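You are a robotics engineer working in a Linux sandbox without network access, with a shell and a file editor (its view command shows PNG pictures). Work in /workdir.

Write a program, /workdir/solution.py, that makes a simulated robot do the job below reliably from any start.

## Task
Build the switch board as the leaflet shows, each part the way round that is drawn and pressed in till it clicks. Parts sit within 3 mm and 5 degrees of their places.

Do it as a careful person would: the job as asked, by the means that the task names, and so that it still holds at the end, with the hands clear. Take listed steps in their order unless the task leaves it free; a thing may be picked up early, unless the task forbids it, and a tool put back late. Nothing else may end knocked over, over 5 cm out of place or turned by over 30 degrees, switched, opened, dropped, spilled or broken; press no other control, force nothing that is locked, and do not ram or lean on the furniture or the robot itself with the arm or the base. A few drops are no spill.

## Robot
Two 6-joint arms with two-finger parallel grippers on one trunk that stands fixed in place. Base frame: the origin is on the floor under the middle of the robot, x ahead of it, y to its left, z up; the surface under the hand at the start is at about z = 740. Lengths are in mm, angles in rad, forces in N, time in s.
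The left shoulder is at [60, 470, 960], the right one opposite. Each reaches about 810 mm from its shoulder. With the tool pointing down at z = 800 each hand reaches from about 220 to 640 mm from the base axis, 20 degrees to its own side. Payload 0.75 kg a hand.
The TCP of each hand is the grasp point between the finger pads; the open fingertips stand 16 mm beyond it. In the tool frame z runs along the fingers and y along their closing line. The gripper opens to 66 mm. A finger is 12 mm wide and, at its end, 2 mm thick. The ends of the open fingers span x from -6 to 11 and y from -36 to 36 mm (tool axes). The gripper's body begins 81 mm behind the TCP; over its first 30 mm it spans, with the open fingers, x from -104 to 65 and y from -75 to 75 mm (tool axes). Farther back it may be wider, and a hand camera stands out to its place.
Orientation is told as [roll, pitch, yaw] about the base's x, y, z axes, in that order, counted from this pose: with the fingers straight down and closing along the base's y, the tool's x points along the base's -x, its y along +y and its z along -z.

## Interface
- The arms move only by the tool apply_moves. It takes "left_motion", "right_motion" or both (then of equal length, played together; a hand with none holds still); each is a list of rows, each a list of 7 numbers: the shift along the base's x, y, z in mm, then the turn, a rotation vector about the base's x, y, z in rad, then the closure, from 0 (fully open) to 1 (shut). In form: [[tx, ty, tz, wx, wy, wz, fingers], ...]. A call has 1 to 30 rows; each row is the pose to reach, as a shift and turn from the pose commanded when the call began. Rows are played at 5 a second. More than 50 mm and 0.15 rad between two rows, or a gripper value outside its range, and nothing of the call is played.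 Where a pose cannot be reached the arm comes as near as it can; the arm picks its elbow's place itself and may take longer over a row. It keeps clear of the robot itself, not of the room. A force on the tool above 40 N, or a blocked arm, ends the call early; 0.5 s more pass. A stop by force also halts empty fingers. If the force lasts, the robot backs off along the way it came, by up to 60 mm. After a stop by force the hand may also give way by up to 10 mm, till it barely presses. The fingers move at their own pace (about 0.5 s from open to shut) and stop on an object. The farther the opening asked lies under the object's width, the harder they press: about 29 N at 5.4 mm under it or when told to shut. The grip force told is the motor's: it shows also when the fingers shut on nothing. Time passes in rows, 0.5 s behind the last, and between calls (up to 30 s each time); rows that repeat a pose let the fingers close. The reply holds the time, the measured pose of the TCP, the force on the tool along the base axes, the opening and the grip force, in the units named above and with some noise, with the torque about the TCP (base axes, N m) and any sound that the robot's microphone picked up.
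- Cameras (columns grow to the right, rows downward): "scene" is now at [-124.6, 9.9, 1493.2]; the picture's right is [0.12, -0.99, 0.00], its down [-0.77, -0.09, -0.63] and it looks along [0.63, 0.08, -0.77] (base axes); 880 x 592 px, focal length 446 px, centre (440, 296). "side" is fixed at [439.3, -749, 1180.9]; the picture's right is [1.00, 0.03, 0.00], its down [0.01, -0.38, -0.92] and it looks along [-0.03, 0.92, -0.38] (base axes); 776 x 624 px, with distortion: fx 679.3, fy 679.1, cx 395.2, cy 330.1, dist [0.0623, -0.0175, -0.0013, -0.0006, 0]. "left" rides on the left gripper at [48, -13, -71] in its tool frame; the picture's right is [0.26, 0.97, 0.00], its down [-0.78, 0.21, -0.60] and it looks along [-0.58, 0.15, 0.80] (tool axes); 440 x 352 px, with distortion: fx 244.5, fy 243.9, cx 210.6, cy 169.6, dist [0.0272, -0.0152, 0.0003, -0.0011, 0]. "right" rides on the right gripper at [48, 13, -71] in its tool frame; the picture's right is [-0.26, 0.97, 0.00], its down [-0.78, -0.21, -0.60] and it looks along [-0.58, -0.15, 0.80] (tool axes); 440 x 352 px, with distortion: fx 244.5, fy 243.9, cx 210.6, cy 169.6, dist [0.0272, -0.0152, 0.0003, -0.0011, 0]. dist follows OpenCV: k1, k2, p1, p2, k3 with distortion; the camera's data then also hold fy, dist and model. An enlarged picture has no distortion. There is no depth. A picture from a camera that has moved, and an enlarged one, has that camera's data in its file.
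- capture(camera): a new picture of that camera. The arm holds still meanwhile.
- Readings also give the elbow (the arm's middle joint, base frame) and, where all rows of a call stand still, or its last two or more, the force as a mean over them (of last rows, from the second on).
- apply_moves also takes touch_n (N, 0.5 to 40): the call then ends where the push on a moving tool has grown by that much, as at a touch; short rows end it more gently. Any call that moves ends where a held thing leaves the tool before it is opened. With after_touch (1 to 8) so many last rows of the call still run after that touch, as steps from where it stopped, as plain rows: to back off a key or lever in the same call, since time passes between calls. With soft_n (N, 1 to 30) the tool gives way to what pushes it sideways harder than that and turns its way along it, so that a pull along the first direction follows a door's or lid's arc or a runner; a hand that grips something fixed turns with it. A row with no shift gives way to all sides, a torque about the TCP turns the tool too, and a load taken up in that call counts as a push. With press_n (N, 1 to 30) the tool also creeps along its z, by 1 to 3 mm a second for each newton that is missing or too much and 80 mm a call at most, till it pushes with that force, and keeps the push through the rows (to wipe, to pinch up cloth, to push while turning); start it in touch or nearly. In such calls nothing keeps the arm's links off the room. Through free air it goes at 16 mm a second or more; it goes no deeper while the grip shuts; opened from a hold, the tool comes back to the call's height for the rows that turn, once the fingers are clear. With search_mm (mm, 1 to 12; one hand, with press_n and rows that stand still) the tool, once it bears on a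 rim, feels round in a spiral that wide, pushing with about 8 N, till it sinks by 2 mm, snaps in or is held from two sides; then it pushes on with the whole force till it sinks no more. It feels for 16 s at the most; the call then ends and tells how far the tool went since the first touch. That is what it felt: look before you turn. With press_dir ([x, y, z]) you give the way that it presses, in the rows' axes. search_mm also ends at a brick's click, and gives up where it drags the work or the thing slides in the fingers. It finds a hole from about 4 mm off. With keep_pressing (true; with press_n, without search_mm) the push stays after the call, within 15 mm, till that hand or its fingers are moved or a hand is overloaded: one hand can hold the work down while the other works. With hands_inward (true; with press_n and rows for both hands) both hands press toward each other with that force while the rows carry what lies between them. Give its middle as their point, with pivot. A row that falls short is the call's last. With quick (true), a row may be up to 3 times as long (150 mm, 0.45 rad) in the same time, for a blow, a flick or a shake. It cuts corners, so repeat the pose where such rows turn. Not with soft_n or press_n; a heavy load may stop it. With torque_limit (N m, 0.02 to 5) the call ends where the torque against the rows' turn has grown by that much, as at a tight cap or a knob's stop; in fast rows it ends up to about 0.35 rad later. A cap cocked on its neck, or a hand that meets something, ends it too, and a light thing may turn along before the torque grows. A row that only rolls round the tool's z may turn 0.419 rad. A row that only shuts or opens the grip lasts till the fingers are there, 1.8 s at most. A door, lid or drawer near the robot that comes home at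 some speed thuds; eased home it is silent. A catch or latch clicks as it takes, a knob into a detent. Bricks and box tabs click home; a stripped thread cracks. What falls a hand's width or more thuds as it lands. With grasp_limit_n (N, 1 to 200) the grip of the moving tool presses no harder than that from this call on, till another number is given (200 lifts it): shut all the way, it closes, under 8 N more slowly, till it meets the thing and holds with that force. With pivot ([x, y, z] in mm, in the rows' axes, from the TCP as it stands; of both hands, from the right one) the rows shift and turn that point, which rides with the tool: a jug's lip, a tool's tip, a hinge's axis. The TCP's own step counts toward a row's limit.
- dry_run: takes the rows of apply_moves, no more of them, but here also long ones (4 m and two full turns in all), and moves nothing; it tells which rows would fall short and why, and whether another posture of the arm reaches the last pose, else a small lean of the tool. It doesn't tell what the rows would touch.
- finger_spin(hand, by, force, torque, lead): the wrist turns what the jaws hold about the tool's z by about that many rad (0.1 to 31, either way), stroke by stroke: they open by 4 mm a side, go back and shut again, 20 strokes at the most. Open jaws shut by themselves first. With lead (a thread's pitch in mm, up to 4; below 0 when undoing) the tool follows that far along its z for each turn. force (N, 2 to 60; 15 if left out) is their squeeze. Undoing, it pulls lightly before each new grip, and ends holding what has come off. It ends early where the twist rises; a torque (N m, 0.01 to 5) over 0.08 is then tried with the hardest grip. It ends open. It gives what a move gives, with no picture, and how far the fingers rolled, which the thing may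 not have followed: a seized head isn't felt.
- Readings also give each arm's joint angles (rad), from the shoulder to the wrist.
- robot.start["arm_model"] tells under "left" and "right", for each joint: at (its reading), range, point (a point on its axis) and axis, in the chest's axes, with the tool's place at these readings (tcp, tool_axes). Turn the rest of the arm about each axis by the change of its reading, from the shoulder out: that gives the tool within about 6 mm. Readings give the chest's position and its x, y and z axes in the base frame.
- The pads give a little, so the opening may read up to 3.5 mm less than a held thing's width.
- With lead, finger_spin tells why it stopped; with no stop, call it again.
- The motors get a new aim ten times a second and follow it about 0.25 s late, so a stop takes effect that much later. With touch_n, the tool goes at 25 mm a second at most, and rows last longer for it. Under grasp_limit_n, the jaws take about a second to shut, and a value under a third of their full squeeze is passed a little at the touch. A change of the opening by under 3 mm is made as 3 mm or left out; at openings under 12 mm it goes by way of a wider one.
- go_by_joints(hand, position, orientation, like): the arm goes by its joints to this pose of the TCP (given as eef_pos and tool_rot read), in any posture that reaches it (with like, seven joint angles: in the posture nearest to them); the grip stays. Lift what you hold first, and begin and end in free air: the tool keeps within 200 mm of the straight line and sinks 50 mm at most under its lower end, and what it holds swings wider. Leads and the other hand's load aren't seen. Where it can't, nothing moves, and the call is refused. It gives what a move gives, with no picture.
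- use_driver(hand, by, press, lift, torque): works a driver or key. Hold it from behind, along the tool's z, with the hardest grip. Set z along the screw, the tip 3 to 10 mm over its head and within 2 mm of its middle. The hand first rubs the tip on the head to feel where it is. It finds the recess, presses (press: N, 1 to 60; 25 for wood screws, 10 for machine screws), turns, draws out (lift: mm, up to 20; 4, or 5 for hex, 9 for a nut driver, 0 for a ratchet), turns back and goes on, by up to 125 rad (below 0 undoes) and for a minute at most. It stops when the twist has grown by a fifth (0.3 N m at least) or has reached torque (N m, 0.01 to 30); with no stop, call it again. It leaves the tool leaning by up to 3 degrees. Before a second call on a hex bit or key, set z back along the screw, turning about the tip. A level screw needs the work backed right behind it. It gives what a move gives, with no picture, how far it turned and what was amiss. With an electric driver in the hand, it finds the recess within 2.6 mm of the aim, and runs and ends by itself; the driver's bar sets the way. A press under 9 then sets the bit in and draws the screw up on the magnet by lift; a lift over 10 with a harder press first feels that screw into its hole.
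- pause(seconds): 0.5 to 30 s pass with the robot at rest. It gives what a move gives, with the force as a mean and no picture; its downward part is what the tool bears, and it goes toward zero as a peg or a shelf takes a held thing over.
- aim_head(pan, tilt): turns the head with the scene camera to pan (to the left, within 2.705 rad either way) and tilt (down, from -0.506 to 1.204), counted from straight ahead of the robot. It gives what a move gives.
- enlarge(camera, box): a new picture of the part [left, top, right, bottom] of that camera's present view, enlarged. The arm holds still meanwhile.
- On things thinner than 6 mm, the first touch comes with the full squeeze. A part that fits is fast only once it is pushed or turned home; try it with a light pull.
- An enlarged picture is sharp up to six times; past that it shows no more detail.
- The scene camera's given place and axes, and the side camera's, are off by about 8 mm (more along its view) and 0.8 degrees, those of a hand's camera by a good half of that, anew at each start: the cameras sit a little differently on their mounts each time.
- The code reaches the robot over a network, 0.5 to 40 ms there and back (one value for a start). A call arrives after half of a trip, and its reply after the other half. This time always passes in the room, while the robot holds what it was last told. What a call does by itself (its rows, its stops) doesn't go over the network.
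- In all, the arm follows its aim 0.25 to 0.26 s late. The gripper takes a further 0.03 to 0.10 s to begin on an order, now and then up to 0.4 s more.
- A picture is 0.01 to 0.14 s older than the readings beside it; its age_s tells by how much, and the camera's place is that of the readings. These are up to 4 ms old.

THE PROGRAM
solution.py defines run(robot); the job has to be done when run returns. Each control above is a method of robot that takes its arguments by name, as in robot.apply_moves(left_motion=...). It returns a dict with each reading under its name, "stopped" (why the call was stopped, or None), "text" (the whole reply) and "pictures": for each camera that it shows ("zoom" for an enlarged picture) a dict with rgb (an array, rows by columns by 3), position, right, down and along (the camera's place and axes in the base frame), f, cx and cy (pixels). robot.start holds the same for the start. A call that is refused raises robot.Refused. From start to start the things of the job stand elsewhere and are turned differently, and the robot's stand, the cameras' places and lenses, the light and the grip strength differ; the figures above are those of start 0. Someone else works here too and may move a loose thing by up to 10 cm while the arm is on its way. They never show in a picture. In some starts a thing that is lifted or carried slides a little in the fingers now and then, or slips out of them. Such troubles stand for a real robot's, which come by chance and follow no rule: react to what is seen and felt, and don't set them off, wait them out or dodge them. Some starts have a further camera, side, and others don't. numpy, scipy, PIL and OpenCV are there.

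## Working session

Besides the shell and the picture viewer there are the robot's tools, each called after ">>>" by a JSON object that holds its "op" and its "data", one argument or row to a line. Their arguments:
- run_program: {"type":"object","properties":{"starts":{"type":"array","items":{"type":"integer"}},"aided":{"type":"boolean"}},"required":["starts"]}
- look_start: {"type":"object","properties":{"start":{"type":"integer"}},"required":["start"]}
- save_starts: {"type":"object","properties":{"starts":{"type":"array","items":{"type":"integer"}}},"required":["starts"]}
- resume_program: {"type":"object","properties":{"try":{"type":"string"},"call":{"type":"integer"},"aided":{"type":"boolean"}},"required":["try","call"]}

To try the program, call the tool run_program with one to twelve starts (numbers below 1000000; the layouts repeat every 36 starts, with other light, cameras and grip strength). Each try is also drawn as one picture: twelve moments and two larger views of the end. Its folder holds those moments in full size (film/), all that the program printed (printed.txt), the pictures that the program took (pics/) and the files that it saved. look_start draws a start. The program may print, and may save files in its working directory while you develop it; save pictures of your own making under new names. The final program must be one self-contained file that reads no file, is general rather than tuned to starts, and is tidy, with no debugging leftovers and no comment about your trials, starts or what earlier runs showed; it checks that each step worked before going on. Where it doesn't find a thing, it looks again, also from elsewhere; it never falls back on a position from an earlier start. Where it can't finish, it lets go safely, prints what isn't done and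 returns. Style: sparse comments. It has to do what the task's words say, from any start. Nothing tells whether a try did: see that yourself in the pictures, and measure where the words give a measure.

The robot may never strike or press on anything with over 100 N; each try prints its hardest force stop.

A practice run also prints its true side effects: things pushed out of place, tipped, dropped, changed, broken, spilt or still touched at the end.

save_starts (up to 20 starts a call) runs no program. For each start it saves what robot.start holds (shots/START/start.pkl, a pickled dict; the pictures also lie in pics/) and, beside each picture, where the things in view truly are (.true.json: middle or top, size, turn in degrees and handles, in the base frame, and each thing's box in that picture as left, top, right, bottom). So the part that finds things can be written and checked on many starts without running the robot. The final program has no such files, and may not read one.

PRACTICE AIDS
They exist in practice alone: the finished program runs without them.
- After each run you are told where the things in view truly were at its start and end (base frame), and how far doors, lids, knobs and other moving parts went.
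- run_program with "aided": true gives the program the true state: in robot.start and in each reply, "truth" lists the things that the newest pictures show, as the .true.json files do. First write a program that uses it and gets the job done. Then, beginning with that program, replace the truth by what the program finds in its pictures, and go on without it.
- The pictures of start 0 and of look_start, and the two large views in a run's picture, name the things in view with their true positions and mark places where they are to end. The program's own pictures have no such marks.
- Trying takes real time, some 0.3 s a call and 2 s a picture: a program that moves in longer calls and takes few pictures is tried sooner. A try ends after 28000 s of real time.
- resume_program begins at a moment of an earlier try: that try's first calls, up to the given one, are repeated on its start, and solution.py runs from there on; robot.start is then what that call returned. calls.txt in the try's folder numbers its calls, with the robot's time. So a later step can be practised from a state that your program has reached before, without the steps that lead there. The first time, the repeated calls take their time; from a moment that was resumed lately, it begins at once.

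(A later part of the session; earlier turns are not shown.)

```bash
cd /workdir && cat src/track.py; cat build.py mk.sh ed.py; cat fake.py
```

```text
from geom import *


# ---------------------------------------------------------------- shapes

PAINT = {
    'bench': (105, 135, 115), 'white': (240, 245, 233), 'black': (40, 44, 42), 'slate': (68, 72, 72),
    'grey': (168, 178, 176), 'steel': (135, 142, 145), 'knob': (100, 108, 112), 'beige': (235, 222, 168),
    'blue': (48, 80, 160), 'green': (48, 135, 64), 'brass': (160, 135, 50), 'red': (215, 80, 78),
    'orange': (225, 150, 62), 'wood': (122, 80, 54), 'pine': (132, 98, 60), 'mark': (62, 64, 63),
}
PAINTS = list(PAINT)
COLOURS = np.array(list(PAINT.values()), float)
Solid = collections.namedtuple('Solid', 'paint corners rounding', defaults=[0.0])


def block(paint, length, width, z0, z1, x=0.0, y=0.0, rounding=0.0):
    corners = itertools.product((x - length / 2, x + length / 2), (y - width / 2, y + width / 2), (z0, z1))
    return Solid(paint, np.array(list(corners)), rounding)


def disc(paint, diameter, z0, z1, x=0.0, y=0.0, sides=12, top=None):
    a = np.arange(sides) * 2 * np.pi / sides
    outward = np.c_[np.cos(a), np.sin(a)] / (1 + np.cos(np.pi / sides))
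    rings = [np.c_[(x, y) + d * outward, np.full(sides, z)] for d, z in ((diameter, z0), (top or diameter, z1))]
    return Solid(paint, np.vstack(rings))


class Shape:
    """A rigid thing made of painted convex solids."""

    def __init__(self, *solids):
        planes, paints, first, edges = [], [], [], []
        for paint, corners, rounding in solids:
            hull = ConvexHull(corners)
            faces, face_of = np.unique(hull.equations.round(5) + 0.0, axis=0, return_inverse=True)
            first.append(len(planes))
            planes += list(faces)
            paints += [PAINTS.index(paint)] * len(faces)
            for i, k in itertools.product(range(len(face_of)), range(3)):
                sides = face_of[[i, hull.neighbors[i, k]]]
                if sides[0] < sides[1]:
                    edges.append([*corners[np.delete(hull.simplices[i], k)], *(rounding * faces[sides, :3])])
        self.planes, self.paints, self.first = np.array(planes), np.array(paints), np.array(first)
        self.edges = np.array(edges)
        self.solids = [solid.corners for solid in solids]
        self.corners = np.vstack(self.solids)
        self.low, self.high = self.corners.min(0), self.corners.max(0)
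        self.middle, self.radius = (self.low + self.high) / 2, norm(self.high - self.low) / 2

    def tracing(self, *solids):
        """The same shape, to be fitted by the edges of these solids alone."""
        shape = copy.copy(self)
        shape.edges = Shape(*solids).edges
        return shape

    def edge_points(self, eye, pixel, spacing):
        """Points along the crisp edges, their directions, and the shift to where each edge shows if it is rounded."""
        step = pixel * spacing
        counts = np.diff(np.r_[0, np.cumsum(norm(self.edges[:, 1] - self.edges[:, 0])) / step].round()).astype(int)
        which = np.repeat(np.arange(len(counts)), counts)
        share = (np.arange(len(which)) - (np.cumsum(counts) - counts)[which] + 0.5) / counts[which]
        a, b, m, n = self.edges[which].transpose(1, 0, 2)
        points = a + share[:, None] * (b - a)
        facing_m, facing_n = (((eye - points) * normal).sum(1, keepdims=True) for normal in (m, n))
        bulge = np.where(facing_m * facing_n < 0, m * abs(facing_n) + n * abs(facing_m), m + n)
        crisp = (np.minimum(facing_m, facing_n)[:, 0] < 0) | (norm(m) < 2.5 * pixel)
        return np.array([points, unit(b - a), norm(m)[:, None] * unit(bulge) - m - n])[:, crisp]

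    def cast(self, origin, rays):
        """Distance to the first face that each ray meets, and that face."""
        slope = rays @ self.planes[:, :3].T + 1e-12
        t = -(self.planes[:, :3] @ origin + self.planes[:, 3]) / slope
        entering = np.where(slope < 0, t, -1e9)
        enter = np.maximum.reduceat(entering, self.first, axis=1)
        leave = np.minimum.reduceat(np.where(slope > 0, t, 1e9), self.first, axis=1)
        depth = np.where((enter < leave) & (enter > 0), enter, 1e9).min(1)
        return depth, np.abs(entering - depth[:, None]).argmin(1)

    def distance(self, points):
        """Lower bound of the distance from the surface, negative inside."""
        d = points @ self.planes[:, :3].T + self.planes[:, 3]
        return np.maximum.reduceat(d, self.first, axis=1).min(1)


def cast(things, origin, rays):
    """Depth, paint, face normal and owner of what each ray meets among (shape, pose) pairs."""
    depth = (BENCH_Z - origin[2]) / np.minimum(rays[:, 2], -1e-3)
    depth, paint, owner = depth + 30, np.zeros(len(rays), int), np.full(len(rays), -1)
    normal = np.tile(Z, (len(rays), 1))
    for k, (shape, T) in enumerate(things):
        centre = apply(T, shape.middle) - origin
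        near = np.flatnonzero(centre @ centre - np.maximum(rays @ centre, 0) ** 2 < shape.radius ** 2)
        if len(near):
            d, face = shape.cast(apply(inv(T), origin), rays[near] @ T[:3, :3])
            hit = d < depth[near]
            near, face = near[hit], face[hit]
            depth[near], paint[near], owner[near] = d[hit], shape.paints[face], k
            normal[near] = shape.planes[face, :3] @ T[:3, :3].T
    return depth, paint, normal, owner


def shaded(paint, normal):
    return COLOURS[paint] * (0.64 + 0.36 * np.maximum(normal[:, 2:], 0))


# ---------------------------------------------------------------- fitting shapes to pictures

class View:
    """A picture without distortion, and the pose of its camera."""

    def __init__(self, picture, blur=0.7):
        self.rgb = cv2.GaussianBlur(picture['rgb'].astype(np.float32), (0, 0), blur)
        self.f = picture['f']
        self.centre = np.array([picture['cx'], picture['cy']]) - 0.5
        self.size = np.array(self.rgb.shape[1::-1])
        self.told = np.eye(4)
        axes = np.c_[picture['right'], picture['down'], picture['along']]
        self.told[:3] = np.c_[Rotation.from_matrix(axes).as_matrix(), picture['position']]
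        self.T = self.told
        self.hidden = np.zeros(self.rgb.shape[:2], np.uint8)

    def project(self, points):
        p = apply(inv(self.T), points)
        return self.centre + self.f * p[..., :2] / np.maximum(p[..., 2:], 1.0)

    def rays(self, pixels):
        return unit(np.c_[(pixels - self.centre) / self.f, np.ones(len(pixels))]) @ self.T[:3, :3].T

    def sample(self, pixels, image=None):
        grid = pixels.astype(np.float32).reshape(len(pixels), -1, 2)
        image = self.rgb if image is None else image
        out = cv2.remap(image, grid, None, cv2.INTER_LINEAR, borderMode=cv2.BORDER_REPLICATE)
        return out.reshape(pixels.shape[:-1] + image.shape[2:])

    def shows(self, pixels, border=3):
        inside = ((pixels > border) & (pixels < self.size - 1 - border)).all(-1)
        column, row = np.moveaxis(np.clip(pixels.round().astype(int), 0, self.size - 1), -1, 0)
        return inside & (self.hidden[row, column] == 0)


class Outline:
    """The edges of some things that a view should show, with the change of colour across each."""

    def __init__(self, view, things, others=(), spacing=4.0):
        self.view = view
        origin = view.T[:3, 3]
        parts = []
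        for shape, T in things:
            eye = apply(inv(T), origin)
            p, d, shift = shape.edge_points(eye, norm(shape.middle - eye) / view.f, spacing)
            parts.append([apply(T, p), d @ T[:3, :3].T, apply(T, p + shift)])
        sharp, along, points = np.concatenate(parts, axis=1)
        keep = view.shows(view.project(sharp)) & (norm(np.cross(along, unit(sharp - origin))) > 0.3)
        scene = list(things) + list(others)
        keep[keep] = cast(scene, origin, unit(sharp[keep] - origin))[0] > norm(sharp[keep] - origin) - 0.3
        sharp, along, points = sharp[keep], along[keep], points[keep]
        pixels = view.project(sharp)
        across = unit(view.project(sharp + 0.1 * along) - pixels)[:, ::-1] * (1, -1)
        (depth0, paint0, normal0, _), (depth1, paint1, normal1, _) = (
            cast(scene, origin, view.rays(pixels + side * across)) for side in (-1.5, 1.5))
        step = shaded(paint1, normal1) - shaded(paint0, normal0)
        keep = (paint0 != paint1) | (norm(normal1 - normal0) > 0.6) | (np.abs(depth1 - depth0) > 25)
        self.points, self.across, self.step = points[keep], across[keep], step[keep]
        self.pixels = view.project(self.points)

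    def strength(self, slope):
        """How well colour slopes, given per edge point, agree with the expected change."""
        expected = np.einsum('nkc,nc->nk', slope, unit(self.step).astype(np.float32))
        doubt = np.clip(1.2 - norm(self.step) / 90, 0.0, 0.8)[:, None]
        return np.maximum(expected, doubt * norm(slope))

    def best_shifts(self, reach, count):
        """The shifts in the picture, up to reach pixels, at which the edges match best."""
        stride = max(1.0, reach / 14)
        image = cv2.GaussianBlur(self.view.rgb, (0, 0), 0.6 * stride)
        line = np.arange(-np.ceil(reach / stride), np.ceil(reach / stride) + 1) * stride
        shifts = np.stack(np.meshgrid(line, line), -1).reshape(-1, 2)
        at, half = self.pixels[:, None] + shifts, stride * self.across[:, None]
        s = self.strength(self.view.sample(at + half, image) - self.view.sample(at - half, image))
        score = (s / (s + 30)).mean(0) * (1 - 0.15 * (norm(shifts) / reach) ** 2)
        grid = score.reshape(len(line), -1)
        peaks = np.flatnonzero(grid >= cv2.dilate(grid, np.ones((3, 3))))
        return shifts[peaks[np.argsort(-score[peaks])[:count]]]

    def find(self, reach):
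        """Offsets and weights of the three best edges across each point."""
        line = np.arange(-np.ceil(reach) - 2, np.ceil(reach) + 3)
        at = self.pixels[:, None] + line[:, None] * self.across[:, None]
        side = self.across[:, None, ::-1] * (1, -1)
        profile = sum(self.view.sample(at + k * side) for k in (-1, 0, 1)) / 3
        s = self.strength(profile[:, 2:] - profile[:, :-2])
        before, middle, after = s[:, :-2], s[:, 1:-1], s[:, 2:]
        peak = (middle > before) & (middle >= after) & (middle > 4)
        offset = line[2:-2] + 0.5 * (after - before) / np.maximum(2 * middle - before - after, 1e-3) * peak
        weight = peak * middle ** 2 / (middle ** 2 + (9 + 0.12 * norm(self.step)[:, None]) ** 2)
        best = np.argsort(-weight, axis=1)[:, :3]
        return np.take_along_axis(offset, best, 1), np.take_along_axis(weight, best, 1)


def placed(T, things):
    return [(shape, T @ local) for shape, local in things]


class Fit:
    """Pose of a rigid group of things that best matches the edges in the views.

    sigma says how far (mm, rad) the pose may lie from the prior, along the prior's own axes."""

    def __init__(self, views, things, prior, sigma, others=(), start=None, reaches=(6, 3, 2), spacing=4.0):
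        self.T = prior if start is None else start
        self.score, self.count = 0.0, 0
        stiffness = np.diag(1 / np.square(sigma))
        self.cov = np.linalg.inv(stiffness)
        for reach in reaches:
            outlines = [Outline(view, placed(self.T, things), others, spacing) for view in views]
            found = [(o, apply(inv(self.T), o.points), *o.find(reach)) for o in outlines if len(o.points) > 5]
            if not found:
                self.score, self.count = 0.0, 0
                return
            for width in np.geomspace(reach * 0.7, max(0.6, reach * 0.2), 5):
                J, miss, weight = (np.concatenate(x) for x in zip(*(self.terms(*f, width) for f in found)))
                H = (J.T * weight) @ J / width ** 2 + stiffness
                step = np.linalg.solve(H, (J.T * weight) @ miss / width ** 2 - stiffness @ twist(inv(prior) @ self.T))
                self.T = self.T @ pose(step[:3], step[3:])
            self.score, self.count, self.cov = weight.mean(), len(weight), np.linalg.inv(H)

    def terms(self, outline, local, offsets, weights, width):
        view = outline.view
        C = inv(view.T) @ self.T
        p = apply(C, local)
        pixels = view.centre + view.f * p[:, :2] / p[:, 2:]
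        miss = offsets - ((pixels - outline.pixels) * outline.across).sum(1)[:, None]
        weights = weights * np.exp(-0.5 * (miss / width) ** 2)
        slope = np.c_[outline.across, -(outline.across * p[:, :2]).sum(1) / p[:, 2]] * view.f / p[:, 2:] @ C[:3, :3]
        mean = (miss * weights).sum(1) / (weights.sum(1) + 1e-9)
        return np.c_[slope, np.cross(local, slope)], mean, weights.max(1)


def search(view, things, prior, sigma, reach, others=(), count=4):
    """The best fit in one view when the things may show up to reach pixels from where they are expected."""
    outline = Outline(view, placed(prior, things), others, spacing=6)
    starts = [prior]
    if len(outline.points) > 10:
        depth = np.median(apply(inv(view.T), outline.points)[:, 2])
        starts = [pose(view.T[:3, :2] @ shift * depth / view.f) @ prior for shift in outline.best_shifts(reach, count)]
    reaches = (12, 7, 4, 2) if reach > 20 else (6, 3, 2)
    return max((Fit([view], things, prior, sigma, others, start, reaches) for start in starts), key=lambda f: f.score)


def refined(view, shape, T, pivot, doubts, others):
    """Pose and score of a thing under the least doubt about the pivot's pose that no greater one clearly beats."""
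    best, local = None, inv(pivot) @ T
    for sigma, reach in doubts:
        fit = search(view, [(shape, local)], pivot, sigma, reach * view.f / norm((pivot - view.T)[:3, 3]), others, 3)
        if not best or fit.score * min(1, fit.count / (best.count + 1)) > best.score + 0.11:
            best = fit
    return best.T @ local, best.score


def mask(view, things, margin=4):
    """Leaves the part of a view that these things cover out of all fits."""
    u, v = np.meshgrid(np.arange(0, view.size[0], 4) + 1.5, np.arange(0, view.size[1], 4) + 1.5)
    covered = cast(things, view.T[:3, 3], view.rays(np.c_[u.ravel(), v.ravel()]))[3].reshape(u.shape) >= 0
    covered = cv2.resize(covered.astype(np.uint8), None, fx=4, fy=4, interpolation=cv2.INTER_NEAREST)
    view.hidden = cv2.dilate(covered, np.ones((2 * margin + 1,) * 2))[:view.size[1], :view.size[0]]
import sys,re
out=''
for n in sys.argv[1:]:
    t=open(f'/workdir/src/{n}.py').read()
    t=re.sub(r'^from \w+ import \*\n','',t,flags=re.M)
    out+=t.strip('\n')+'\n\n\n'
open('/workdir/solution.py','w').write(out.rstrip('\n')+'\n')
python3 build.py geom track parts kin arm survey world plan job
def sub(f,*pairs):
    f=f if '.' in f else f'/workdir/src/{f}.py'
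    s=open(f).read()
    for a,b in zip(pairs[::2],pairs[1::2]):
        if isinstance(a,tuple):
            assert s.count(a[0])==1,(f,a[0],s.count(a[0]))
            i=s.index(a[0]); j=s.index(a[1],i+1); s=s[:i]+b+s[j:]
        else:
            assert s.count(a)==1,(f,a,s.count(a))
            s=s.replace(a,b)
    open(f,'w').write(s)
"""crude kinematic stand-in for code-path tests"""
from sv1 import *
from job import *
import job as J
class Fake:
    class Refused(Exception): pass
    def __init__(s,n):
        w=pickle.load(open(f'tmp/w{n}.pkl','rb')); [setattr(t,'shape',SHAPES[t.kind]) for t in w.things]; s.n=n; s.things=w.things; s.t=0; s.surveys=0; s.w=w
        s.q={k:inverse(k,hand((330,-130*SIDES[k],1000),0,0),1.22)[0] for k in SIDES}; s.aim={k:q-Arm.give(s.arm(k),q)[0] for k,q in s.q.items()}; s.open={k:66. for k in SIDES}; s.held=None
        s.start=s.reply(); s.start['pictures']={k:s.render(s.cam(k),244,(440,352),(220,176)) for k in SIDES}; s.snapped=[s.things[0]]; s.hook=None
    def arm(s,k): a=Arm.__new__(Arm); a.side=k; return a
    def cam(s,k):
        M=np.eye(4); g=-SIDES[k]; M[:3,:3]=Rotation.from_matrix(np.c_[(.26*g,.97,0),(-.78,.21*g,-.6),(-.58,.15*g,.8)]).as_matrix(); M[:3,3]=(48,-13*g,-71); return forward(k,s.q[k])@M
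    def reply(s,text='',stopped=None):
        r=dict(stopped=stopped,text=text,time_s=round(s.t,1))
        for k in SIDES:
            T=forward(k,s.q[k]); r[k+'_joint angles']=np.insert(s.q[k],2,0); r[k+'_eef_pos']=T[:3,3]; r[k+'_tool_rot']=Rotation.from_matrix((T@inv(DOWN))[:3,:3]).as_euler('xyz'); r[k+'_opening']=s.open[k]; r[k+'_contact_force']=[0,0,0]; r[k+'_grip_force']=0
        return r
    def render(s,T,f,size,c):
        p=dict(rgb=np.zeros((size[1],size[0],3),np.uint8),f=f,cx=c[0],cy=c[1],right=T[:3,0],down=T[:3,1],along=T[:3,2],position=T[:3,3]); v=View(p)
        im=np.tile(COLOURS[0].astype(np.uint8),(size[1]*2,size[0]*2,1)); zb=np.zeros(im.shape[:2],np.float32)
        for sh,P in solids_of(s.things)+[x for k in SIDES for x in fingers(forward(k,s.q[k]),s.open[k])]:
            C=inv(T)@P
            for i,sol in enumerate(sh.solids):
                pc=apply(C,sol)
                if pc[:,2].min()<3: continue
                px=(v.project(apply(P,sol))+.5)*2-.5
                for j in range(sh.first[i],np.r_[sh.first,len(sh.planes)][i+1]):
                    n=C[:3,:3]@sh.planes[j,:3]; on=np.abs(sol@sh.planes[j,:3]+sh.planes[j,3])<.01; d=n@pc[on][0]
                    if d>-1e-3: continue
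                    lo=np.clip(px[on].min(0).astype(int),0,np.array(size)*2); hi=np.clip(px[on].max(0).astype(int)+2,0,np.array(size)*2)
                    if (hi<=lo).any(): continue
                    u,w=np.meshgrid(*(np.arange(a,b,dtype=np.float32) for a,b in zip(lo,hi)),sparse=True); h=cv2.convexHull(np.float32(px[on]))[:,0]; m=True
                    for a,b in zip(h,np.roll(h,-1,0)): m=m&((b[0]-a[0])*(w-a[1])-(b[1]-a[1])*(u-a[0])>=0)
                    iz=(n[0]*((u+.5)/2-c[0])/f+n[1]*((w+.5)/2-c[1])/f+n[2])/d; Zb=zb[lo[1]:hi[1],lo[0]:hi[0]]; m=m&(iz>Zb); Zb[m]=iz[m]
                    im[lo[1]:hi[1],lo[0]:hi[0]][m]=shaded(sh.paints[[j]],(P[:3,:3]@sh.planes[j,:3])[None])[0]
        p['rgb']=cv2.resize(im,size,interpolation=cv2.INTER_AREA); return p
    def head(s): T=np.eye(4); c,n=np.cos(.9),np.sin(.9); T[:3]=np.c_[(0,-1,0),(-n,0,-c),(c,0,-n),(-125,0,1493)]; return T
    def aim_head(s,**k): return s.reply()
    def capture(s,camera): return dict(s.reply(),pictures=dict(scene=s.render(s.head(),446,(880,592),(440,296))))
    def enlarge(s,camera,box):
        T,f,size,c=(s.head(),446,(880,592),(440,296)) if camera=='scene' else (s.cam(camera),244,(440,352),(220,176)); k=size[0]/(box[2]-box[0])
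        return dict(s.reply(),pictures=dict(zoom=s.render(T,f*k,size,((c[0]-box[0])*k,(c[1]-box[1])*k))))
    def apply_moves(s,left_motion=None,right_motion=None,**o):
        k='left' if left_motion else 'right'; rows=np.array(left_motion or right_motion); O=forward(k,s.aim[k]); a=s.arm(k); a.errors=np.zeros(18); text=''; assert len(rows)<=30
        for r in rows:
            T=pose(turn=r[3:6])@O; T[:3,3]=O[:3,3]+r[:3]; s.aim[k]=a.solve_near(T,s.aim[k]); sag,sl=a.give(s.aim[k]); sag,sl=a.give(s.aim[k]+sag); q=np.clip(s.q[k],s.aim[k]+sag-sl,s.aim[k]+sag+sl); s.t+=.2
            T=forward(k,q); P=apply(T,np.vstack([finger_points(s.open[k]),HAND_POINTS])); hit=[(t,t.shape.distance(apply(inv(t.T),P)).min()) for t in s.things if not(s.held and s.held[0] is t)]; t,d=min(hit,key=lambda h:h[1])
            if TAG[0]=='press' and apply(T,TIP)[2]<apply(forward(k,s.q[k]),TIP)[2] and len(rows)<8 and (d<-.8 or s.touch):
                s.touch=s.touch or t
                if apply(T,TIP)[2]<apply(forward(k,s.q[k]),TIP)[2]-15 and s.touch not in s.snapped: s.snapped.append(s.touch); s.touch.T=raised(s.touch.T,-2); text='heard: snap'
            else:
                s.q[k]=q; s.touch=None
                if d<-1.3: print('!!! HIT',t.kind,round(d,1),TAG[0])
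            if s.held and s.held[2]==k: s.held[0].T=T@s.held[1]
            want=66*(1-r[6])
            if s.held and s.held[2]==k:
                if want>s.open[k]:
                    t=s.held[0]; s.held=None; s.open[k]=want
                    for st in STEPS:
                        S=s.things[0].T@st.place; D=inv(S)@t.T
                        if st.kind==t.kind and norm(D[:2,3])<3: t.T=S@flat(0,0,2,yaw_of(D))
            else:
                was=s.open[k]+.1; s.open[k]=want
                if want==0 and 'grasp_limit_n' in o:
                    L=TIP+np.array([(x,y,-1) for x in(-5,0,5) for y in np.arange(-was/2,was/2,.25)])
                    for t in s.things:
                        ins=t.shape.distance(apply(inv(t.T)@T,L))<0
                        if ins.any(): s.open[k]=np.ptp(L[ins,1])-1; s.held=(t,pose(-(L[ins,1].max()+L[ins,1].min())/2*Y)@inv(T)@t.T,k)
            if s.hook and s.hook(s,k): return s.reply('heard: thud','the held thing left the tool')
        s.t+=.5; return s.reply(text)
    touch=None
if __name__=='__main__':
    import os; r=Fake(int(sys.argv[1])); run,TAG=(lambda m:(m.run,m.TAG))(__import__('solution' if sys.argv[2:] else 'job')); os.chdir('tmp'); run(r); print(r.t)
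```

```bash
cd /workdir && cat pl1.py pl2.py brief.py seg.sh lv.py; ls runs; grep -n "no way\|CARRY\|SETBACK\|around\|lies" tmp/f10.txt | head -40
```

```text
from bundle import *
from plan import *
import time
def mkarm(side,w):
    a=Arm.__new__(Arm); a.side=side; a.errors=np.zeros(18); a.errors[6:8]=w.offset; a.parked=False; a.q=np.zeros(6); return a
def describe(t):
    g=t.grip; T=t.goal@g.tool; q,sp=t.arm.solve(T); q0,sp0=t.arm.solve(t.start@g.tool)
    tilt=np.degrees(np.arccos(-g.tool[2,2]))*np.sign(-g.tool[2,0]+1e-9)
    return f"{t.arm.side[0]} {t.cost:.1f} w{g.width:.0f} t{tilt:.0f}{"~" if g.swing else ""} s{sp0:.0f},{sp:.0f}{'' if t.final else ' stage'}"
def world(s):
    w=pickle.load(open(f'tmp/w{s}.pkl','rb'))
    for t in w.things: t.shape=SHAPES[t.kind]
    return w
if __name__=='__main__':
  for s in map(int,sys.argv[1:]):
    w=world(s); arms=[mkarm(k,w) for k in SIDES]; box=w.things[0]; t0=time.time(); n=0; out=''
    for st in STEPS:
        seat=box.T@st.place; c=[t for t in w.loose if t.kind==st.kind]
        if not c: continue
        th=min(c,key=lambda t:Transfer(arms,Terrain(w,t),t,seat,st,False).cost); d=[]
        for k in range(5):
            t=Transfer(arms,Terrain(w,th),th,seat,st); n+=1; d.append(t); th.T=t.goal
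            if t.final or not np.isfinite(t.cost): break
        th.T=seat
        try: a,tool,o=plan_press(arms,Terrain(w,th),st,seat); sp=a.solve(seat@tool)[1]; pr=f' P{np.degrees(np.arccos(-tool[2,2])):.0f} s{sp:.0f}'
        except Setback: sp,pr=-1,' NOPRESS'
        if d[-1].cost>2 or d[0].cost>4 or sp<20: out+=f'\n   {st.kind} {st.place[:2,3].round()}: '+' > '.join(map(describe,d))+pr
        w.fitted.append(th)
    print('==',s,(box.T[:2,3]-w.offset).round(),'carries',n,round(time.time()-t0),out,flush=True)
from pl1 import *
s=int(sys.argv[1]); want=list(map(int,sys.argv[2:]))
w=world(s); arms=[mkarm(k,w) for k in SIDES]; box=w.things[0]
for i,st in enumerate(STEPS):
    seat=box.T@st.place; th=[t for t in w.loose if t.kind==st.kind][0]
    if i in want:
        opt=grips(st.kind); ter=Terrain(w,th); print('--',s,st.kind,st.place[:2,3]); best={}
        for turn in [0*X]+[0.07*apply(flat(0,0,0,-a),X) for a in np.linspace(0,np.pi,5)]+[a*X for a in (-.26,-.2,-.13,.13,.2,.26)]:
            goals=[raised(pose(seat[:3,3],turn)@pose(-seat[:3,3])@seat@t,st.release) for t in symmetries(st.kind)]
            C=hold_costs(arms,ter,goals,opt); c=C.min(0)
            for j in np.flatnonzero(np.isfinite(c)):
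                g=opt[j%len(opt)]; a=arms[j//len(opt)]; key=(a.side[0],round(g.width),bool(g.swing),round(float(norm(turn)),2))
                v=(round(c[j]+22*norm(turn),1).item(),round(np.degrees(np.arccos(-g.tool[2,2]))*np.sign(-g.tool[2,0]+1e-9)),round(float(a.solve(goals[C[:,j].argmin()]@g.tool)[1])))
                best[key]=min(best.get(key,v),v)
        print('; '.join(f'{k[0]} w{k[1]}{"~"*k[2]} lean{k[3]} t{v[1]} s{v[2]} c{v[0]}' for k,v in sorted(best.items(),key=lambda kv:kv[1])[:14]))
    th.T=seat; w.fitted.append(th)
import sys,glob,re
run=sys.argv[1]; only=sys.argv[2:]
for f in sorted(glob.glob(f'runs/{run}_start*/printed.txt'),key=lambda f:int(re.search(r'start(\d+)',f)[1])):
    s=re.search(r'start(\d+)',f)[1]
    if only and s not in only: continue
    out=f'== {s}'; last=''; lastpush=''
    L=[re.sub(r' +',' ',l.strip()).replace('[ ','[').replace(' ]',']') for l in open(f)]
    for k,l in enumerate(L):
        if l.startswith('CARRY'):
            m=re.match(r'CARRY (.*) (left|right) cost (\S+) w (\S+) tilt (\S+) tip (\S+) .* spare (\S+) (FINAL|stage).* t (\d+)',l); out+=f'\n{m[9]} {m[1]} {m[2][0].upper()} w{m[4]}{"~"*(m[6]!="0")} t{m[5]} s{m[7]}'+(' stage' if m[8]=='stage' else '')
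        elif l.startswith('there'):
            v=re.search(r'\[(.*)\]',l)[1].split(); out+=f' |z{v[2]}'
        elif l.startswith('held'):
            v=[float(x) for x in re.search(r'\[(.*)\]',l)[1].split()]; sc=float(l.split()[1])
            if sc<.3 or max(map(abs,v))>2.5: out+=f' (held {sc} {v})'
        elif l.startswith('press'): out+=' P'+l.split()[3]; inpress=1
        elif l.startswith('heard'): out+=' '+l[7:]+(L[k+1].split()[1] if k+1<len(L) and L[k+1].startswith('push') else '')
        elif l.startswith(('SETBACK','STOP','DROP','lies','no way','around','MEND','not done','Trace')) or 'Error' in l or (l.startswith('survey') and '[]' not in l): out+=' !'+l[:75]
    print(out)
# sh seg.sh RUN START from to
awk "/$3/,/$4/" runs/$1_start$2/printed.txt | grep -v "${5:-sink\|locate\|push [048] \|push 12\|push 2.5}" | cut -c1-130 | sed 's/  */ /g'
from bundle import *
from job import *
import glob,time
np.set_printoptions(precision=1)
class Run:
    def __init__(s,name):
        s.L=pickle.load(open(f'runs/{name}/log.pkl','rb')); files=sorted(glob.glob(f'runs/{name}/pics/*_zoom.png'),key=lambda f:int(f.split('/')[-1].split('_')[0]))
        s.looks=[e for e in s.L if 'pic' in e]
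        if len(files)!=len(s.looks): print('pics',len(files),'looks',len(s.looks))
        for k,(e,f) in enumerate(zip(s.looks,files)): e['file']=f
        for k,e in enumerate(s.looks): e['k']=k
        for e in s.L:
            if 'pic' in e: last=e; e['notes']={}
            elif 'note' in e: last['notes'][e['note']]=e
    def view(s,k):
        e=s.looks[k]; p=e['pic']
        v=View(dict(p,rgb=cv2.imdecode(p['rgb'],1)) if isinstance(p,dict) else load(e['file']))
        if 'T' in e: v.T=e['T']; mask(v,fingers(e['tool'],e['opening']),2)
        return v
    def fix(s,k):
        """view in the axes that its notes use"""
        e=s.looks[k]; v=s.view(k); tool=e.get('after',e['tool']); v.T=tool@inv(e['tool'])@v.T; return v,tool
    def overlay(s,k,scale=2,crop=None):
        e=s.looks[k]; v,tool=s.fix(k); n=e['notes']; F=fingers(tool,e['opening']); im=None; held=[]
        for key in ('held','refit'):
            if key in n: held=[(SHAPES[n[key]['kind']],n[key]['T'])]; world=[(SHAPES[a],T) for a,T,f in n[key]['things'] if T is not n[key]['prior']]; im=draw(v,held,F+world,scale)
        if 'board' in n: b=n['board']; im=draw(v,placed(b['T']@inv(b['prior']),[(SHAPES[a],T) for a,T,f in b['things'] if f]),F+held,scale,(0,255,255),im)
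        if im is None: im=cv2.resize(v.rgb.astype(np.uint8),None,fx=scale,fy=scale)
        im=cv2.resize(im,(int(440*scale),int(352*scale))); cv2.putText(im,str(k),(5,25),0,.8,(255,255,0),2); return im
    def find(s,kind,note='board'): return [e['k'] for e in s.looks if note in e['notes'] and any(n.get('kind')==kind for n in e['notes'].values())]
002_start1
004_start0
005_start0
005_start13
005_start30
005_start7
006_start0
007_start0
007_start36
008_start0
009_start0
009_start36
010_start0
010_start36
011_start0
011_start1
011_start2
011_start3
012_start1
012_start10
012_start11
012_start12
012_start2
012_start3
012_start4
012_start5
012_start6
012_start7
012_start8
012_start9
013_start0
013_start1
013_start7
014_start0
014_start1
014_start3
014_start7
015_start0
015_start9
016_start14
016_start15
016_start16
016_start17
016_start18
016_start19
016_start20
016_start21
017_start7
018_start7
019_start0
019_start1
019_start22
019_start23
019_start24
019_start25
019_start26
019_start27
019_start28
019_start29
019_start3
019_start7
020_start10
020_start14
020_start22
020_start31
020_start32
020_start33
020_start34
020_start35
11:CARRY neutral link right cost 5.52 w 14 tilt 0 tip 0 [0. 0. 8.] spare 156,105 stage [300. -40.] t 45.5
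19:CARRY neutral link left cost 4.51 w 14 tilt 30 tip -0.09 [ -0. -16.  11.] spare 80,6 FINAL t 74.7
43: no way [ 436.3 -111.7  741.     1.    -0.1  168.9] True
44:SETBACK no grip takes the earth link to its place
46: no way [ 435.8 -111.6  741.1    2.8   -0.5  168.9] True
47:SETBACK no grip takes the earth link to its place
49: no way [ 435.8 -111.5  741.1    3.    -0.6  168.9] True
50:SETBACK no grip takes the earth link to its place
53:CARRY frame left cost 2.23 w 11 tilt 0 tip 0 [0. 0. 2.] spare 81,133 stage [524. 482.] t 142.0
62:CARRY frame left cost 1.22 w 18 tilt -40 tip 0 [-74.   0.  -0.] spare 106,41 FINAL t 166.7
87:CARRY outlet left cost 5.29 w 63 tilt 48 tip 0 [ 2. -2. 25.] spare 47,15 FINAL t 208.3
114:CARRY switch right cost 4.65 w 22 tilt 55 tip -0.09 [-13.   0.  25.] spare 309,2 FINAL t 264.4
115: lies [ 403.7 -365.5  744.    -1.     0.4   59.4]
142:CARRY fuse base right cost 3.50 w 22 tilt 55 tip -0.09 [-13.   0.  25.] spare 203,18 FINAL t 328.9
167:CARRY neon left cost 2.02 w 22 tilt 0 tip 0 [ 0.  0. 21.] spare 168,96 stage [350.  60.] t 385.9
168: lies [406.8 213.4 744.3  -0.1  -1.1  98.3]
176:CARRY neon right cost 1.01 w 22 tilt 55 tip 0 [13. -0. 25.] spare 71,21 FINAL t 417.7
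203:CARRY fuse carrier left cost 3.56 w 14 tilt 0 tip 0 [ 0.  0. 10.] spare 204,127 stage [290.  60.] t 477.1
204: lies [368.3 225.5 744.    0.1  -0.8  92.7]
212:CARRY fuse carrier right cost 2.54 w 14 tilt 55 tip -0.09 [-7.  0. 15.] spare 86,17 FINAL t 508.1
```

```bash
cd /workdir && export OMP_NUM_THREADS=1 OPENBLAS_NUM_THREADS=1; time python3 pl2.py 10 0 1 3 7 12 16; time python3 pl2.py 13 0 1 3 7 12 16; ls runs/020_start10 runs/020_start10/film
```

```text
-- 10 neutral link [ 0. 45.]
l w50~ lean0.0 t40 s17 c2.8; l w50 lean0.07 t30 s12 c3.1; l w14~ lean0.07 t30 s13 c3.3; l w50~ lean0.07 t-40 s11 c3.7; l w50 lean0.13 t-40 s18 c3.7; l w14 lean0.07 t40 s4 c4.3; l w52 lean0.07 t-40 s12 c4.6; l w14~ lean0.13 t40 s11 c5.0; l w50~ lean0.13 t-30 s12 c5.2; l w52 lean0.13 t-30 s15 c5.6; l w50 lean0.2 t-44 s14 c6.3; l w50~ lean0.2 t40 s19 c6.6; l w52 lean0.2 t40 s26 c7.0; l w14~ lean0.2 t40 s6 c7.4
-- 10 earth link [  0. -45.]
l w51 lean0.07 t-44 s10 c6.2; l w51 lean0.13 t-40 s10 c6.9; l w52 lean0.13 t-40 s6 c7.1; l w52 lean0.2 t-40 s12 c7.9; l w51 lean0.2 t-40 s16 c8.6; l w52 lean0.26 t-40 s18 c9.3
-- 10 outlet [45.  0.]
l w44~ lean0.0 t-55 s22 c1.4; l w44 lean0.0 t62 s11 c1.8; l w44 lean0.07 t-55 s16 c2.6; l w63 lean0.0 t-48 s25 c2.6; l w44~ lean0.07 t-55 s29 c2.8; l w44 lean0.13 t-55 s22 c3.6; l w44~ lean0.13 t-55 s34 c4.1; l w63 lean0.07 t-44 s22 c4.1; l w44 lean0.2 t-55 s29 c5.0; l w63 lean0.13 t-40 s19 c5.5; l w44~ lean0.2 t-48 s36 c5.6; l w44 lean0.26 t-48 s31 c6.2; l w44~ lean0.26 t-44 s38 c6.9; l w63 lean0.2 t-40 s23 c7.0
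-- 10 switch [ 45.   -33.75]
l w22~ lean0.07 t-55 s4 c5.0; l w22~ lean0.13 t-55 s10 c5.2; l w22 lean0.2 t-55 s4 c7.2; r w22~ lean0.2 t55 s7 c7.2; r w22~ lean0.26 t55 s13 c7.8
-- 10 fuse base [ 45.   -56.25]
r w22~ lean0.0 t-55 s5 c3.3; r w22~ lean0.07 t-55 s12 c3.6; r w22~ lean0.13 t-55 s18 c4.5; r w50 lean0.0 t-55 s3 c5.0; r w50 lean0.07 t-55 s10 c5.1; r w22 lean0.13 t-55 s5 c5.5; r w22 lean0.2 t-55 s12 c5.8; r w22~ lean0.2 t-55 s24 c5.8; r w22 lean0.26 t-55 s18 c6.7; r w22~ lean0.26 t-48 s26 c7.0; r w50 lean0.13 t-55 s6 c7.5; r w50 lean0.2 t55 s5 c9.0; r w50 lean0.26 t55 s4 c10.6
-- 10 fuse carrier [ 45.   -56.25]
r w14~ lean0.07 t-55 s8 c4.2; r w14~ lean0.13 t-55 s13 c4.8; r w35 lean0.07 t-55 s6 c5.8; r w14~ lean0.2 t-55 s19 c6.1; r w14 lean0.2 t-55 s7 c6.6; r w14 lean0.26 t-55 s12 c7.1
-- 13 neutral link [ 0. 45.]
l w50 lean0.0 t30 s13 c1.7; l w50~ lean0.0 t40 s18 c2.1; l w14~ lean0.0 t30 s10 c2.4; l w50 lean0.07 t30 s13 c3.0; l w14~ lean0.07 t30 s15 c3.2; l w50~ lean0.07 t-30 s12 c3.4; l w14 lean0.07 t40 s6 c3.6; l w50 lean0.13 t-40 s18 c3.7; l w52 lean0.07 t-40 s12 c3.9; l w14~ lean0.13 t40 s13 c4.8; l w50~ lean0.13 t-30 s13 c5.1; l w52 lean0.13 t-30 s16 c5.5; l w50 lean0.2 t-44 s15 c6.2; l w50~ lean0.2 t-40 s23 c6.2
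-- 13 earth link [  0. -45.]
l w51 lean0.07 t-44 s11 c5.2; l w52 lean0.07 t-44 s5 c6.0; l w51 lean0.13 t-44 s16 c6.0; l w52 lean0.13 t-44 s11 c6.4; l w52 lean0.2 t-40 s13 c7.5; l w51 lean0.2 t-40 s16 c8.5; l w52 lean0.26 t-40 s18 c9.0
-- 13 outlet [45.  0.]
l w44~ lean0.0 t-55 s22 c1.4; l w44 lean0.0 t62 s11 c1.7; l w44 lean0.07 t-55 s16 c2.5; l w63 lean0.0 t-48 s26 c2.6; l w44~ lean0.07 t-55 s29 c2.8; l w44 lean0.13 t-55 s22 c3.6; l w44~ lean0.13 t-48 s30 c4.0; l w63 lean0.07 t-44 s27 c4.0; l w44 lean0.2 t-55 s29 c5.0; l w44~ lean0.2 t-44 s32 c5.5; l w63 lean0.13 t-40 s20 c5.5; l w44 lean0.26 t-48 s31 c6.2; l w44~ lean0.26 t-40 s33 c6.8; l w63 lean0.2 t-40 s25 c7.0
-- 13 switch [ 45.   -33.75]
l w22~ lean0.07 t-55 s5 c4.9; l w22~ lean0.13 t-55 s11 c5.1; l w50 lean0.07 t55 s3 c6.9; l w22 lean0.2 t-55 s5 c7.1; r w22~ lean0.2 t-55 s8 c7.2; r w22~ lean0.26 t-55 s13 c7.8
-- 13 fuse base [ 45.   -56.25]
r w22~ lean0.0 t-55 s5 c3.3; r w22~ lean0.07 t-55 s12 c3.6; r w22~ lean0.13 t-55 s18 c4.5; r w50 lean0.07 t-55 s9 c5.3; r w22 lean0.13 t-55 s5 c5.5; r w22 lean0.2 t-55 s12 c5.8; r w22~ lean0.2 t-55 s24 c5.8; r w22 lean0.26 t-55 s18 c6.7; r w22~ lean0.26 t-55 s29 c7.1; r w50 lean0.13 t-55 s4 c7.8; r w50 lean0.2 t55 s4 c9.3
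-- 13 fuse carrier [ 45.   -56.25]
r w14~ lean0.07 t-55 s8 c4.2; r w14~ lean0.13 t-55 s13 c4.8; r w14~ lean0.2 t-55 s19 c6.1; r w35 lean0.07 t-55 s5 c6.2; r w14 lean0.2 t-55 s7 c6.6; r w14 lean0.26 t-55 s12 c7.1; r w14~ lean0.26 t-48 s20 c7.2
runs/020_start10:
calls.txt
film
film.png
log.pkl
pics
printed.txt
solution.py

runs/020_start10/film:
00_0s.png
01_75s.png
02_134s.png
03_245s.png
04_354s.png
05_555s.png
06_806s.png
07_997s.png
08_1154s.png
09_1360s.png
10_1673s.png
11_1964s.png
real	0m6.174s
user	0m5.957s
sys	0m0.151s

real	0m5.777s
user	0m5.617s
sys	0m0.157s
```

```bash
cd /workdir && grep -n "no way\|CARRY\|SETBACK\|around\|lies\|survey\|DROP" tmp/f22.txt | head -60; cat sv1.py sv4.py | head -80
```

```text
2:survey: missing [] box [554. -11.]
11:around left 380 420 missing ['neutral link']
12:around left 300 200 missing []
13:CARRY neutral link left cost 5.55 w 50 tilt 135 tip 0 [ 0.  0. 10.] spare 62,228 stage [298. 240.] t 63.3
14: lies [ 537.2   63.   780.1  -10.  -157.8    8.2]
17:SETBACK the neutral link is not where it was
18:survey: missing [] box [554. -11.]
19:around left 380 420 missing ['neutral link']
20:around left 300 200 missing []
21:CARRY neutral link right cost 4.50 w 14 tilt -135 tip 0 [ 0.  0. 10.] spare 23,227 stage [276. -35.] t 88.7
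22: lies [ 523.    56.4  786.9 -177.1   -1.   -22.4]
25:SETBACK the neutral link is not where it was
26:survey: missing [] box [554. -11.]
27:around left 380 420 missing ['neutral link']
28:around left 300 200 missing []
29:CARRY neutral link right cost 4.56 w 14 tilt -135 tip 0 [ 0.  0. 10.] spare 22,227 stage [274. -35.] t 118.3
30: lies [ 522.8   56.4  787.2 -176.7   -1.3  -22.4]
33:SETBACK the neutral link is not where it was
34:survey: missing [] box [554. -11.]
35:around left 380 420 missing ['neutral link']
36:around left 300 200 missing []
37:CARRY neutral link left cost 2.35 w 50 tilt 30 tip 0 [ 0.  0. 11.] spare 162,15 FINAL t 146.9
38: lies [372.  152.7 736.2 -17.7  16.5  69.3]
43:SETBACK the fingers missed the neutral link
44:survey: missing [] box [554. -11.]
45:CARRY neutral link right cost 2.16 w 14 tilt 15 tip 0 [ 0.  0. 10.] spare 325,31 stage [282. 108.] t 172.9
46: lies [ 297.1 -380.6  746.3    0.2    1.1    7. ]
54:CARRY neutral link left cost 0.95 w 14 tilt 40 tip 0 [ 0.  0. 12.] spare 76,15 FINAL t 205.3
59:DROP 0.46 [351.   52.4 850. ]
61:SETBACK dropped
63:survey: missing [] box [554. -11.]
64:CARRY neutral link left cost 2.48 w 14 tilt 40 tip 0 [ 0.  0. 12.] spare 58,14 FINAL t 244.1
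65: lies [338.3  53.9 844.4 -34.5  44.  -89. ]
89:CARRY frame left cost 1.72 w 11 tilt 0 tip 0 [0. 0. 2.] spare 52,50 stage [610. 458.] t 297.4
98:CARRY frame left cost 0.68 w 11 tilt -44 tip 0 [ 0. 45.  6.] spare 74,30 FINAL t 329.5
124:CARRY regulator left cost 0.28 w 44 tilt 40 tip 0 [ 0.  0. 24.] spare 195,34 FINAL t 382.1
125: lies [423.5 366.4 744.5  -0.8  -0.9 165.4]
131:DROP 0.66 [530.8 141.5 850. ]
133:SETBACK dropped
135:survey: missing [] box [554. -11.]
136:CARRY regulator left cost 0.40 w 44 tilt 40 tip 0 [ 0.  0. 24.] spare 140,28 FINAL t 411.7
137: lies [529.5 143.7 827.   -2.2  -7.4 174.4]
165:CARRY switch left cost 0.22 w 44 tilt 30 tip 0 [ 0.  0. 24.] spare 159,51 FINAL t 460.3
166: lies [381.5 206.5 747.5  -0.3  -0.9 146.2]
171:DROP 0.72 [454.7  85.6 850. ]
173:SETBACK dropped
175:survey: missing [] box [554. -11.]
176:CARRY switch left cost 0.79 w 44 tilt -48 tip 0 [ 0.  0. 25.] spare 147,75 FINAL t 488.8
177: lies [ 444.6   90.3  829.   -20.3   22.1 -137.7]
205:CARRY fuse base right cost 0.74 w 22 tilt 40 tip 0 [ 0.  0. 24.] spare 143,28 FINAL t 536.3
210:DROP 0.53 [458.5  -8.2 850. ]
211:SETBACK dropped
212:survey: missing [] box [554. -11.]
213:CARRY fuse base right cost 1.36 w 22 tilt -48 tip 0 [13.  0. 25.] spare 124,54 FINAL t 570.7
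214: lies [453.6  -9.4 825.   -0.8  16.3  50.2]
241:CARRY fuse carrier left cost 1.37 w 14 tilt 15 tip 0 [ 0.  0. 12.] spare 133,50 stage [274. -94.] t 641.8
242: lies [444.8 283.7 745.2   1.7  -1.   22.8]
250:CARRY fuse carrier right cost 0.32 w 14 tilt 40 tip 0 [ 0.  0. 14.] spare 62,31 FINAL t 677.7
255:DROP 0.34 [377.5 -61.4 850. ]
257:SETBACK dropped
from bundle import *
from survey import *
import time
ims=[]
def tiles(s): return [View(p) for p in pickle.load(open(f'runs/012_start{s}/log.pkl','rb'))['tiles']] if 0<s<13 else [View(load(f'runs/005_start{s}/pics/{k:03d}_zoom.png')) for k in range(4,12)]
if __name__=='__main__':
  for s in (1,3,6,10,13,30):
    t0=time.time(); o=Overview(tiles(s),np.eye(4)); t1=time.time(); found=[]
    for kind,z,n,sig in (('box',740,24,(10,10,10,.02,.02,.2)),('cover',760,24,(10,10,10,.02,.02,.2)),('frame',758,48,(10,10,10,.05,.05,.2))):
        sh=SHAPES[kind]; r=[]
        for T,sc in o.guesses(sh,[flat(0,0,z,k*2*np.pi/n) for k in range(n)],cv2.blur(np.float32(~o.bench),(30,30))>.4,2):
            f=Fit([o],[(sh,np.eye(4))],T,sig,found,reaches=(20,12,6,3,2),spacing=8); r.append(f); print(s,kind,round(sc,2),round(f.score,2),round(o.colour_match(sh,f.T,found),2),f.T[:3,3],np.degrees(rotvec(f.T@flat(0,0,0,-yaw_of(f.T)))),np.degrees(yaw_of(f.T)).round(1))
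        found.append((sh,max(r,key=lambda f:f.score).T))
    print(t1-t0,time.time()-t1)
    im=cv2.resize(o.rgb,None,fx=.25,fy=.25,interpolation=cv2.INTER_AREA).astype(np.uint8); im[o.bench]=(255,200,255); ims.append(im)
  montage(ims,2,'tmp/m.png')
from sv1 import *
I4=np.eye(4); NAME={'three-pin outlet':'outlet','fan regulator':'regulator','light switch':'switch','neon indicator':'neon','grid frame':'frame'}
ims=[]; S={}
for s in (5,1,2,4,9,11,30):
    o=Overview(tiles(s),np.eye(4)); sh=SHAPES['box']
    T,_=next(o.guesses(sh,[flat(0,0,740,0)],(cv2.blur(np.float32(o.bench&~o.bare),(30,30))>.4),1))
    for r in ((20,12,6),(5,3,2)):
        T=Fit([o],[(sh,I4)],T,(10,10,10,.02,.02,.2),reaches=r,spacing=8).T; B=flat(*T[:2,3],740,0); o.T=B@inv(T)@o.T; T=B
    o.T=pose((wrap(505-T[0,3],50),0,0))@o.T
    row={}
    for t in truth(s):
        k=NAME.get(t['name'],t['name'])
        if k=='frame': continue
        f=search(o,[(SHAPES[k],I4)],flat(*t['centre'][:2],740,np.radians(t['yaw'])+np.pi/2),(10,10,1,.005,.005,.05),28)
        c=o.project(apply(f.T,SHAPES[k].middle)).astype(int); row[k]=np.clip(o.rgb[c[1]-55:c[1]+55,c[0]-55:c[0]+55],0,255).astype(np.uint8)
        if f.score<.3: print('low',s,k,f.score); continue
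        u,v=np.meshgrid(np.arange(-50,50),np.arange(-50,50)); px=np.c_[u.ravel(),v.ravel()]+c
        _,paint,normal,_=cast([(SHAPES[k],f.T)],o.T[:3,3],o.rays(px)); col=o.rgb[px[:,1],px[:,0]]/o.light[px[:,1]//4,px[:,0]//4]
        for p in set(paint)-{0}:
            for top in (0,1):
                m=(paint==p)&((normal[:,2]>.7)==top)
                if m.sum()>40: S.setdefault((PAINTS[p],top),[]).append(np.median(col[m],0))
    ims+=[row[k] for k in sorted(row)]
for k in sorted(S): a=np.array(S[k]); print(k,len(a),np.median(a,0).round(),'lo',tone(a).min(0)-tone(np.median(a,0)),'hi',tone(a).max(0)-tone(np.median(a,0)))
montage(ims,9,'tmp/m.png')
```

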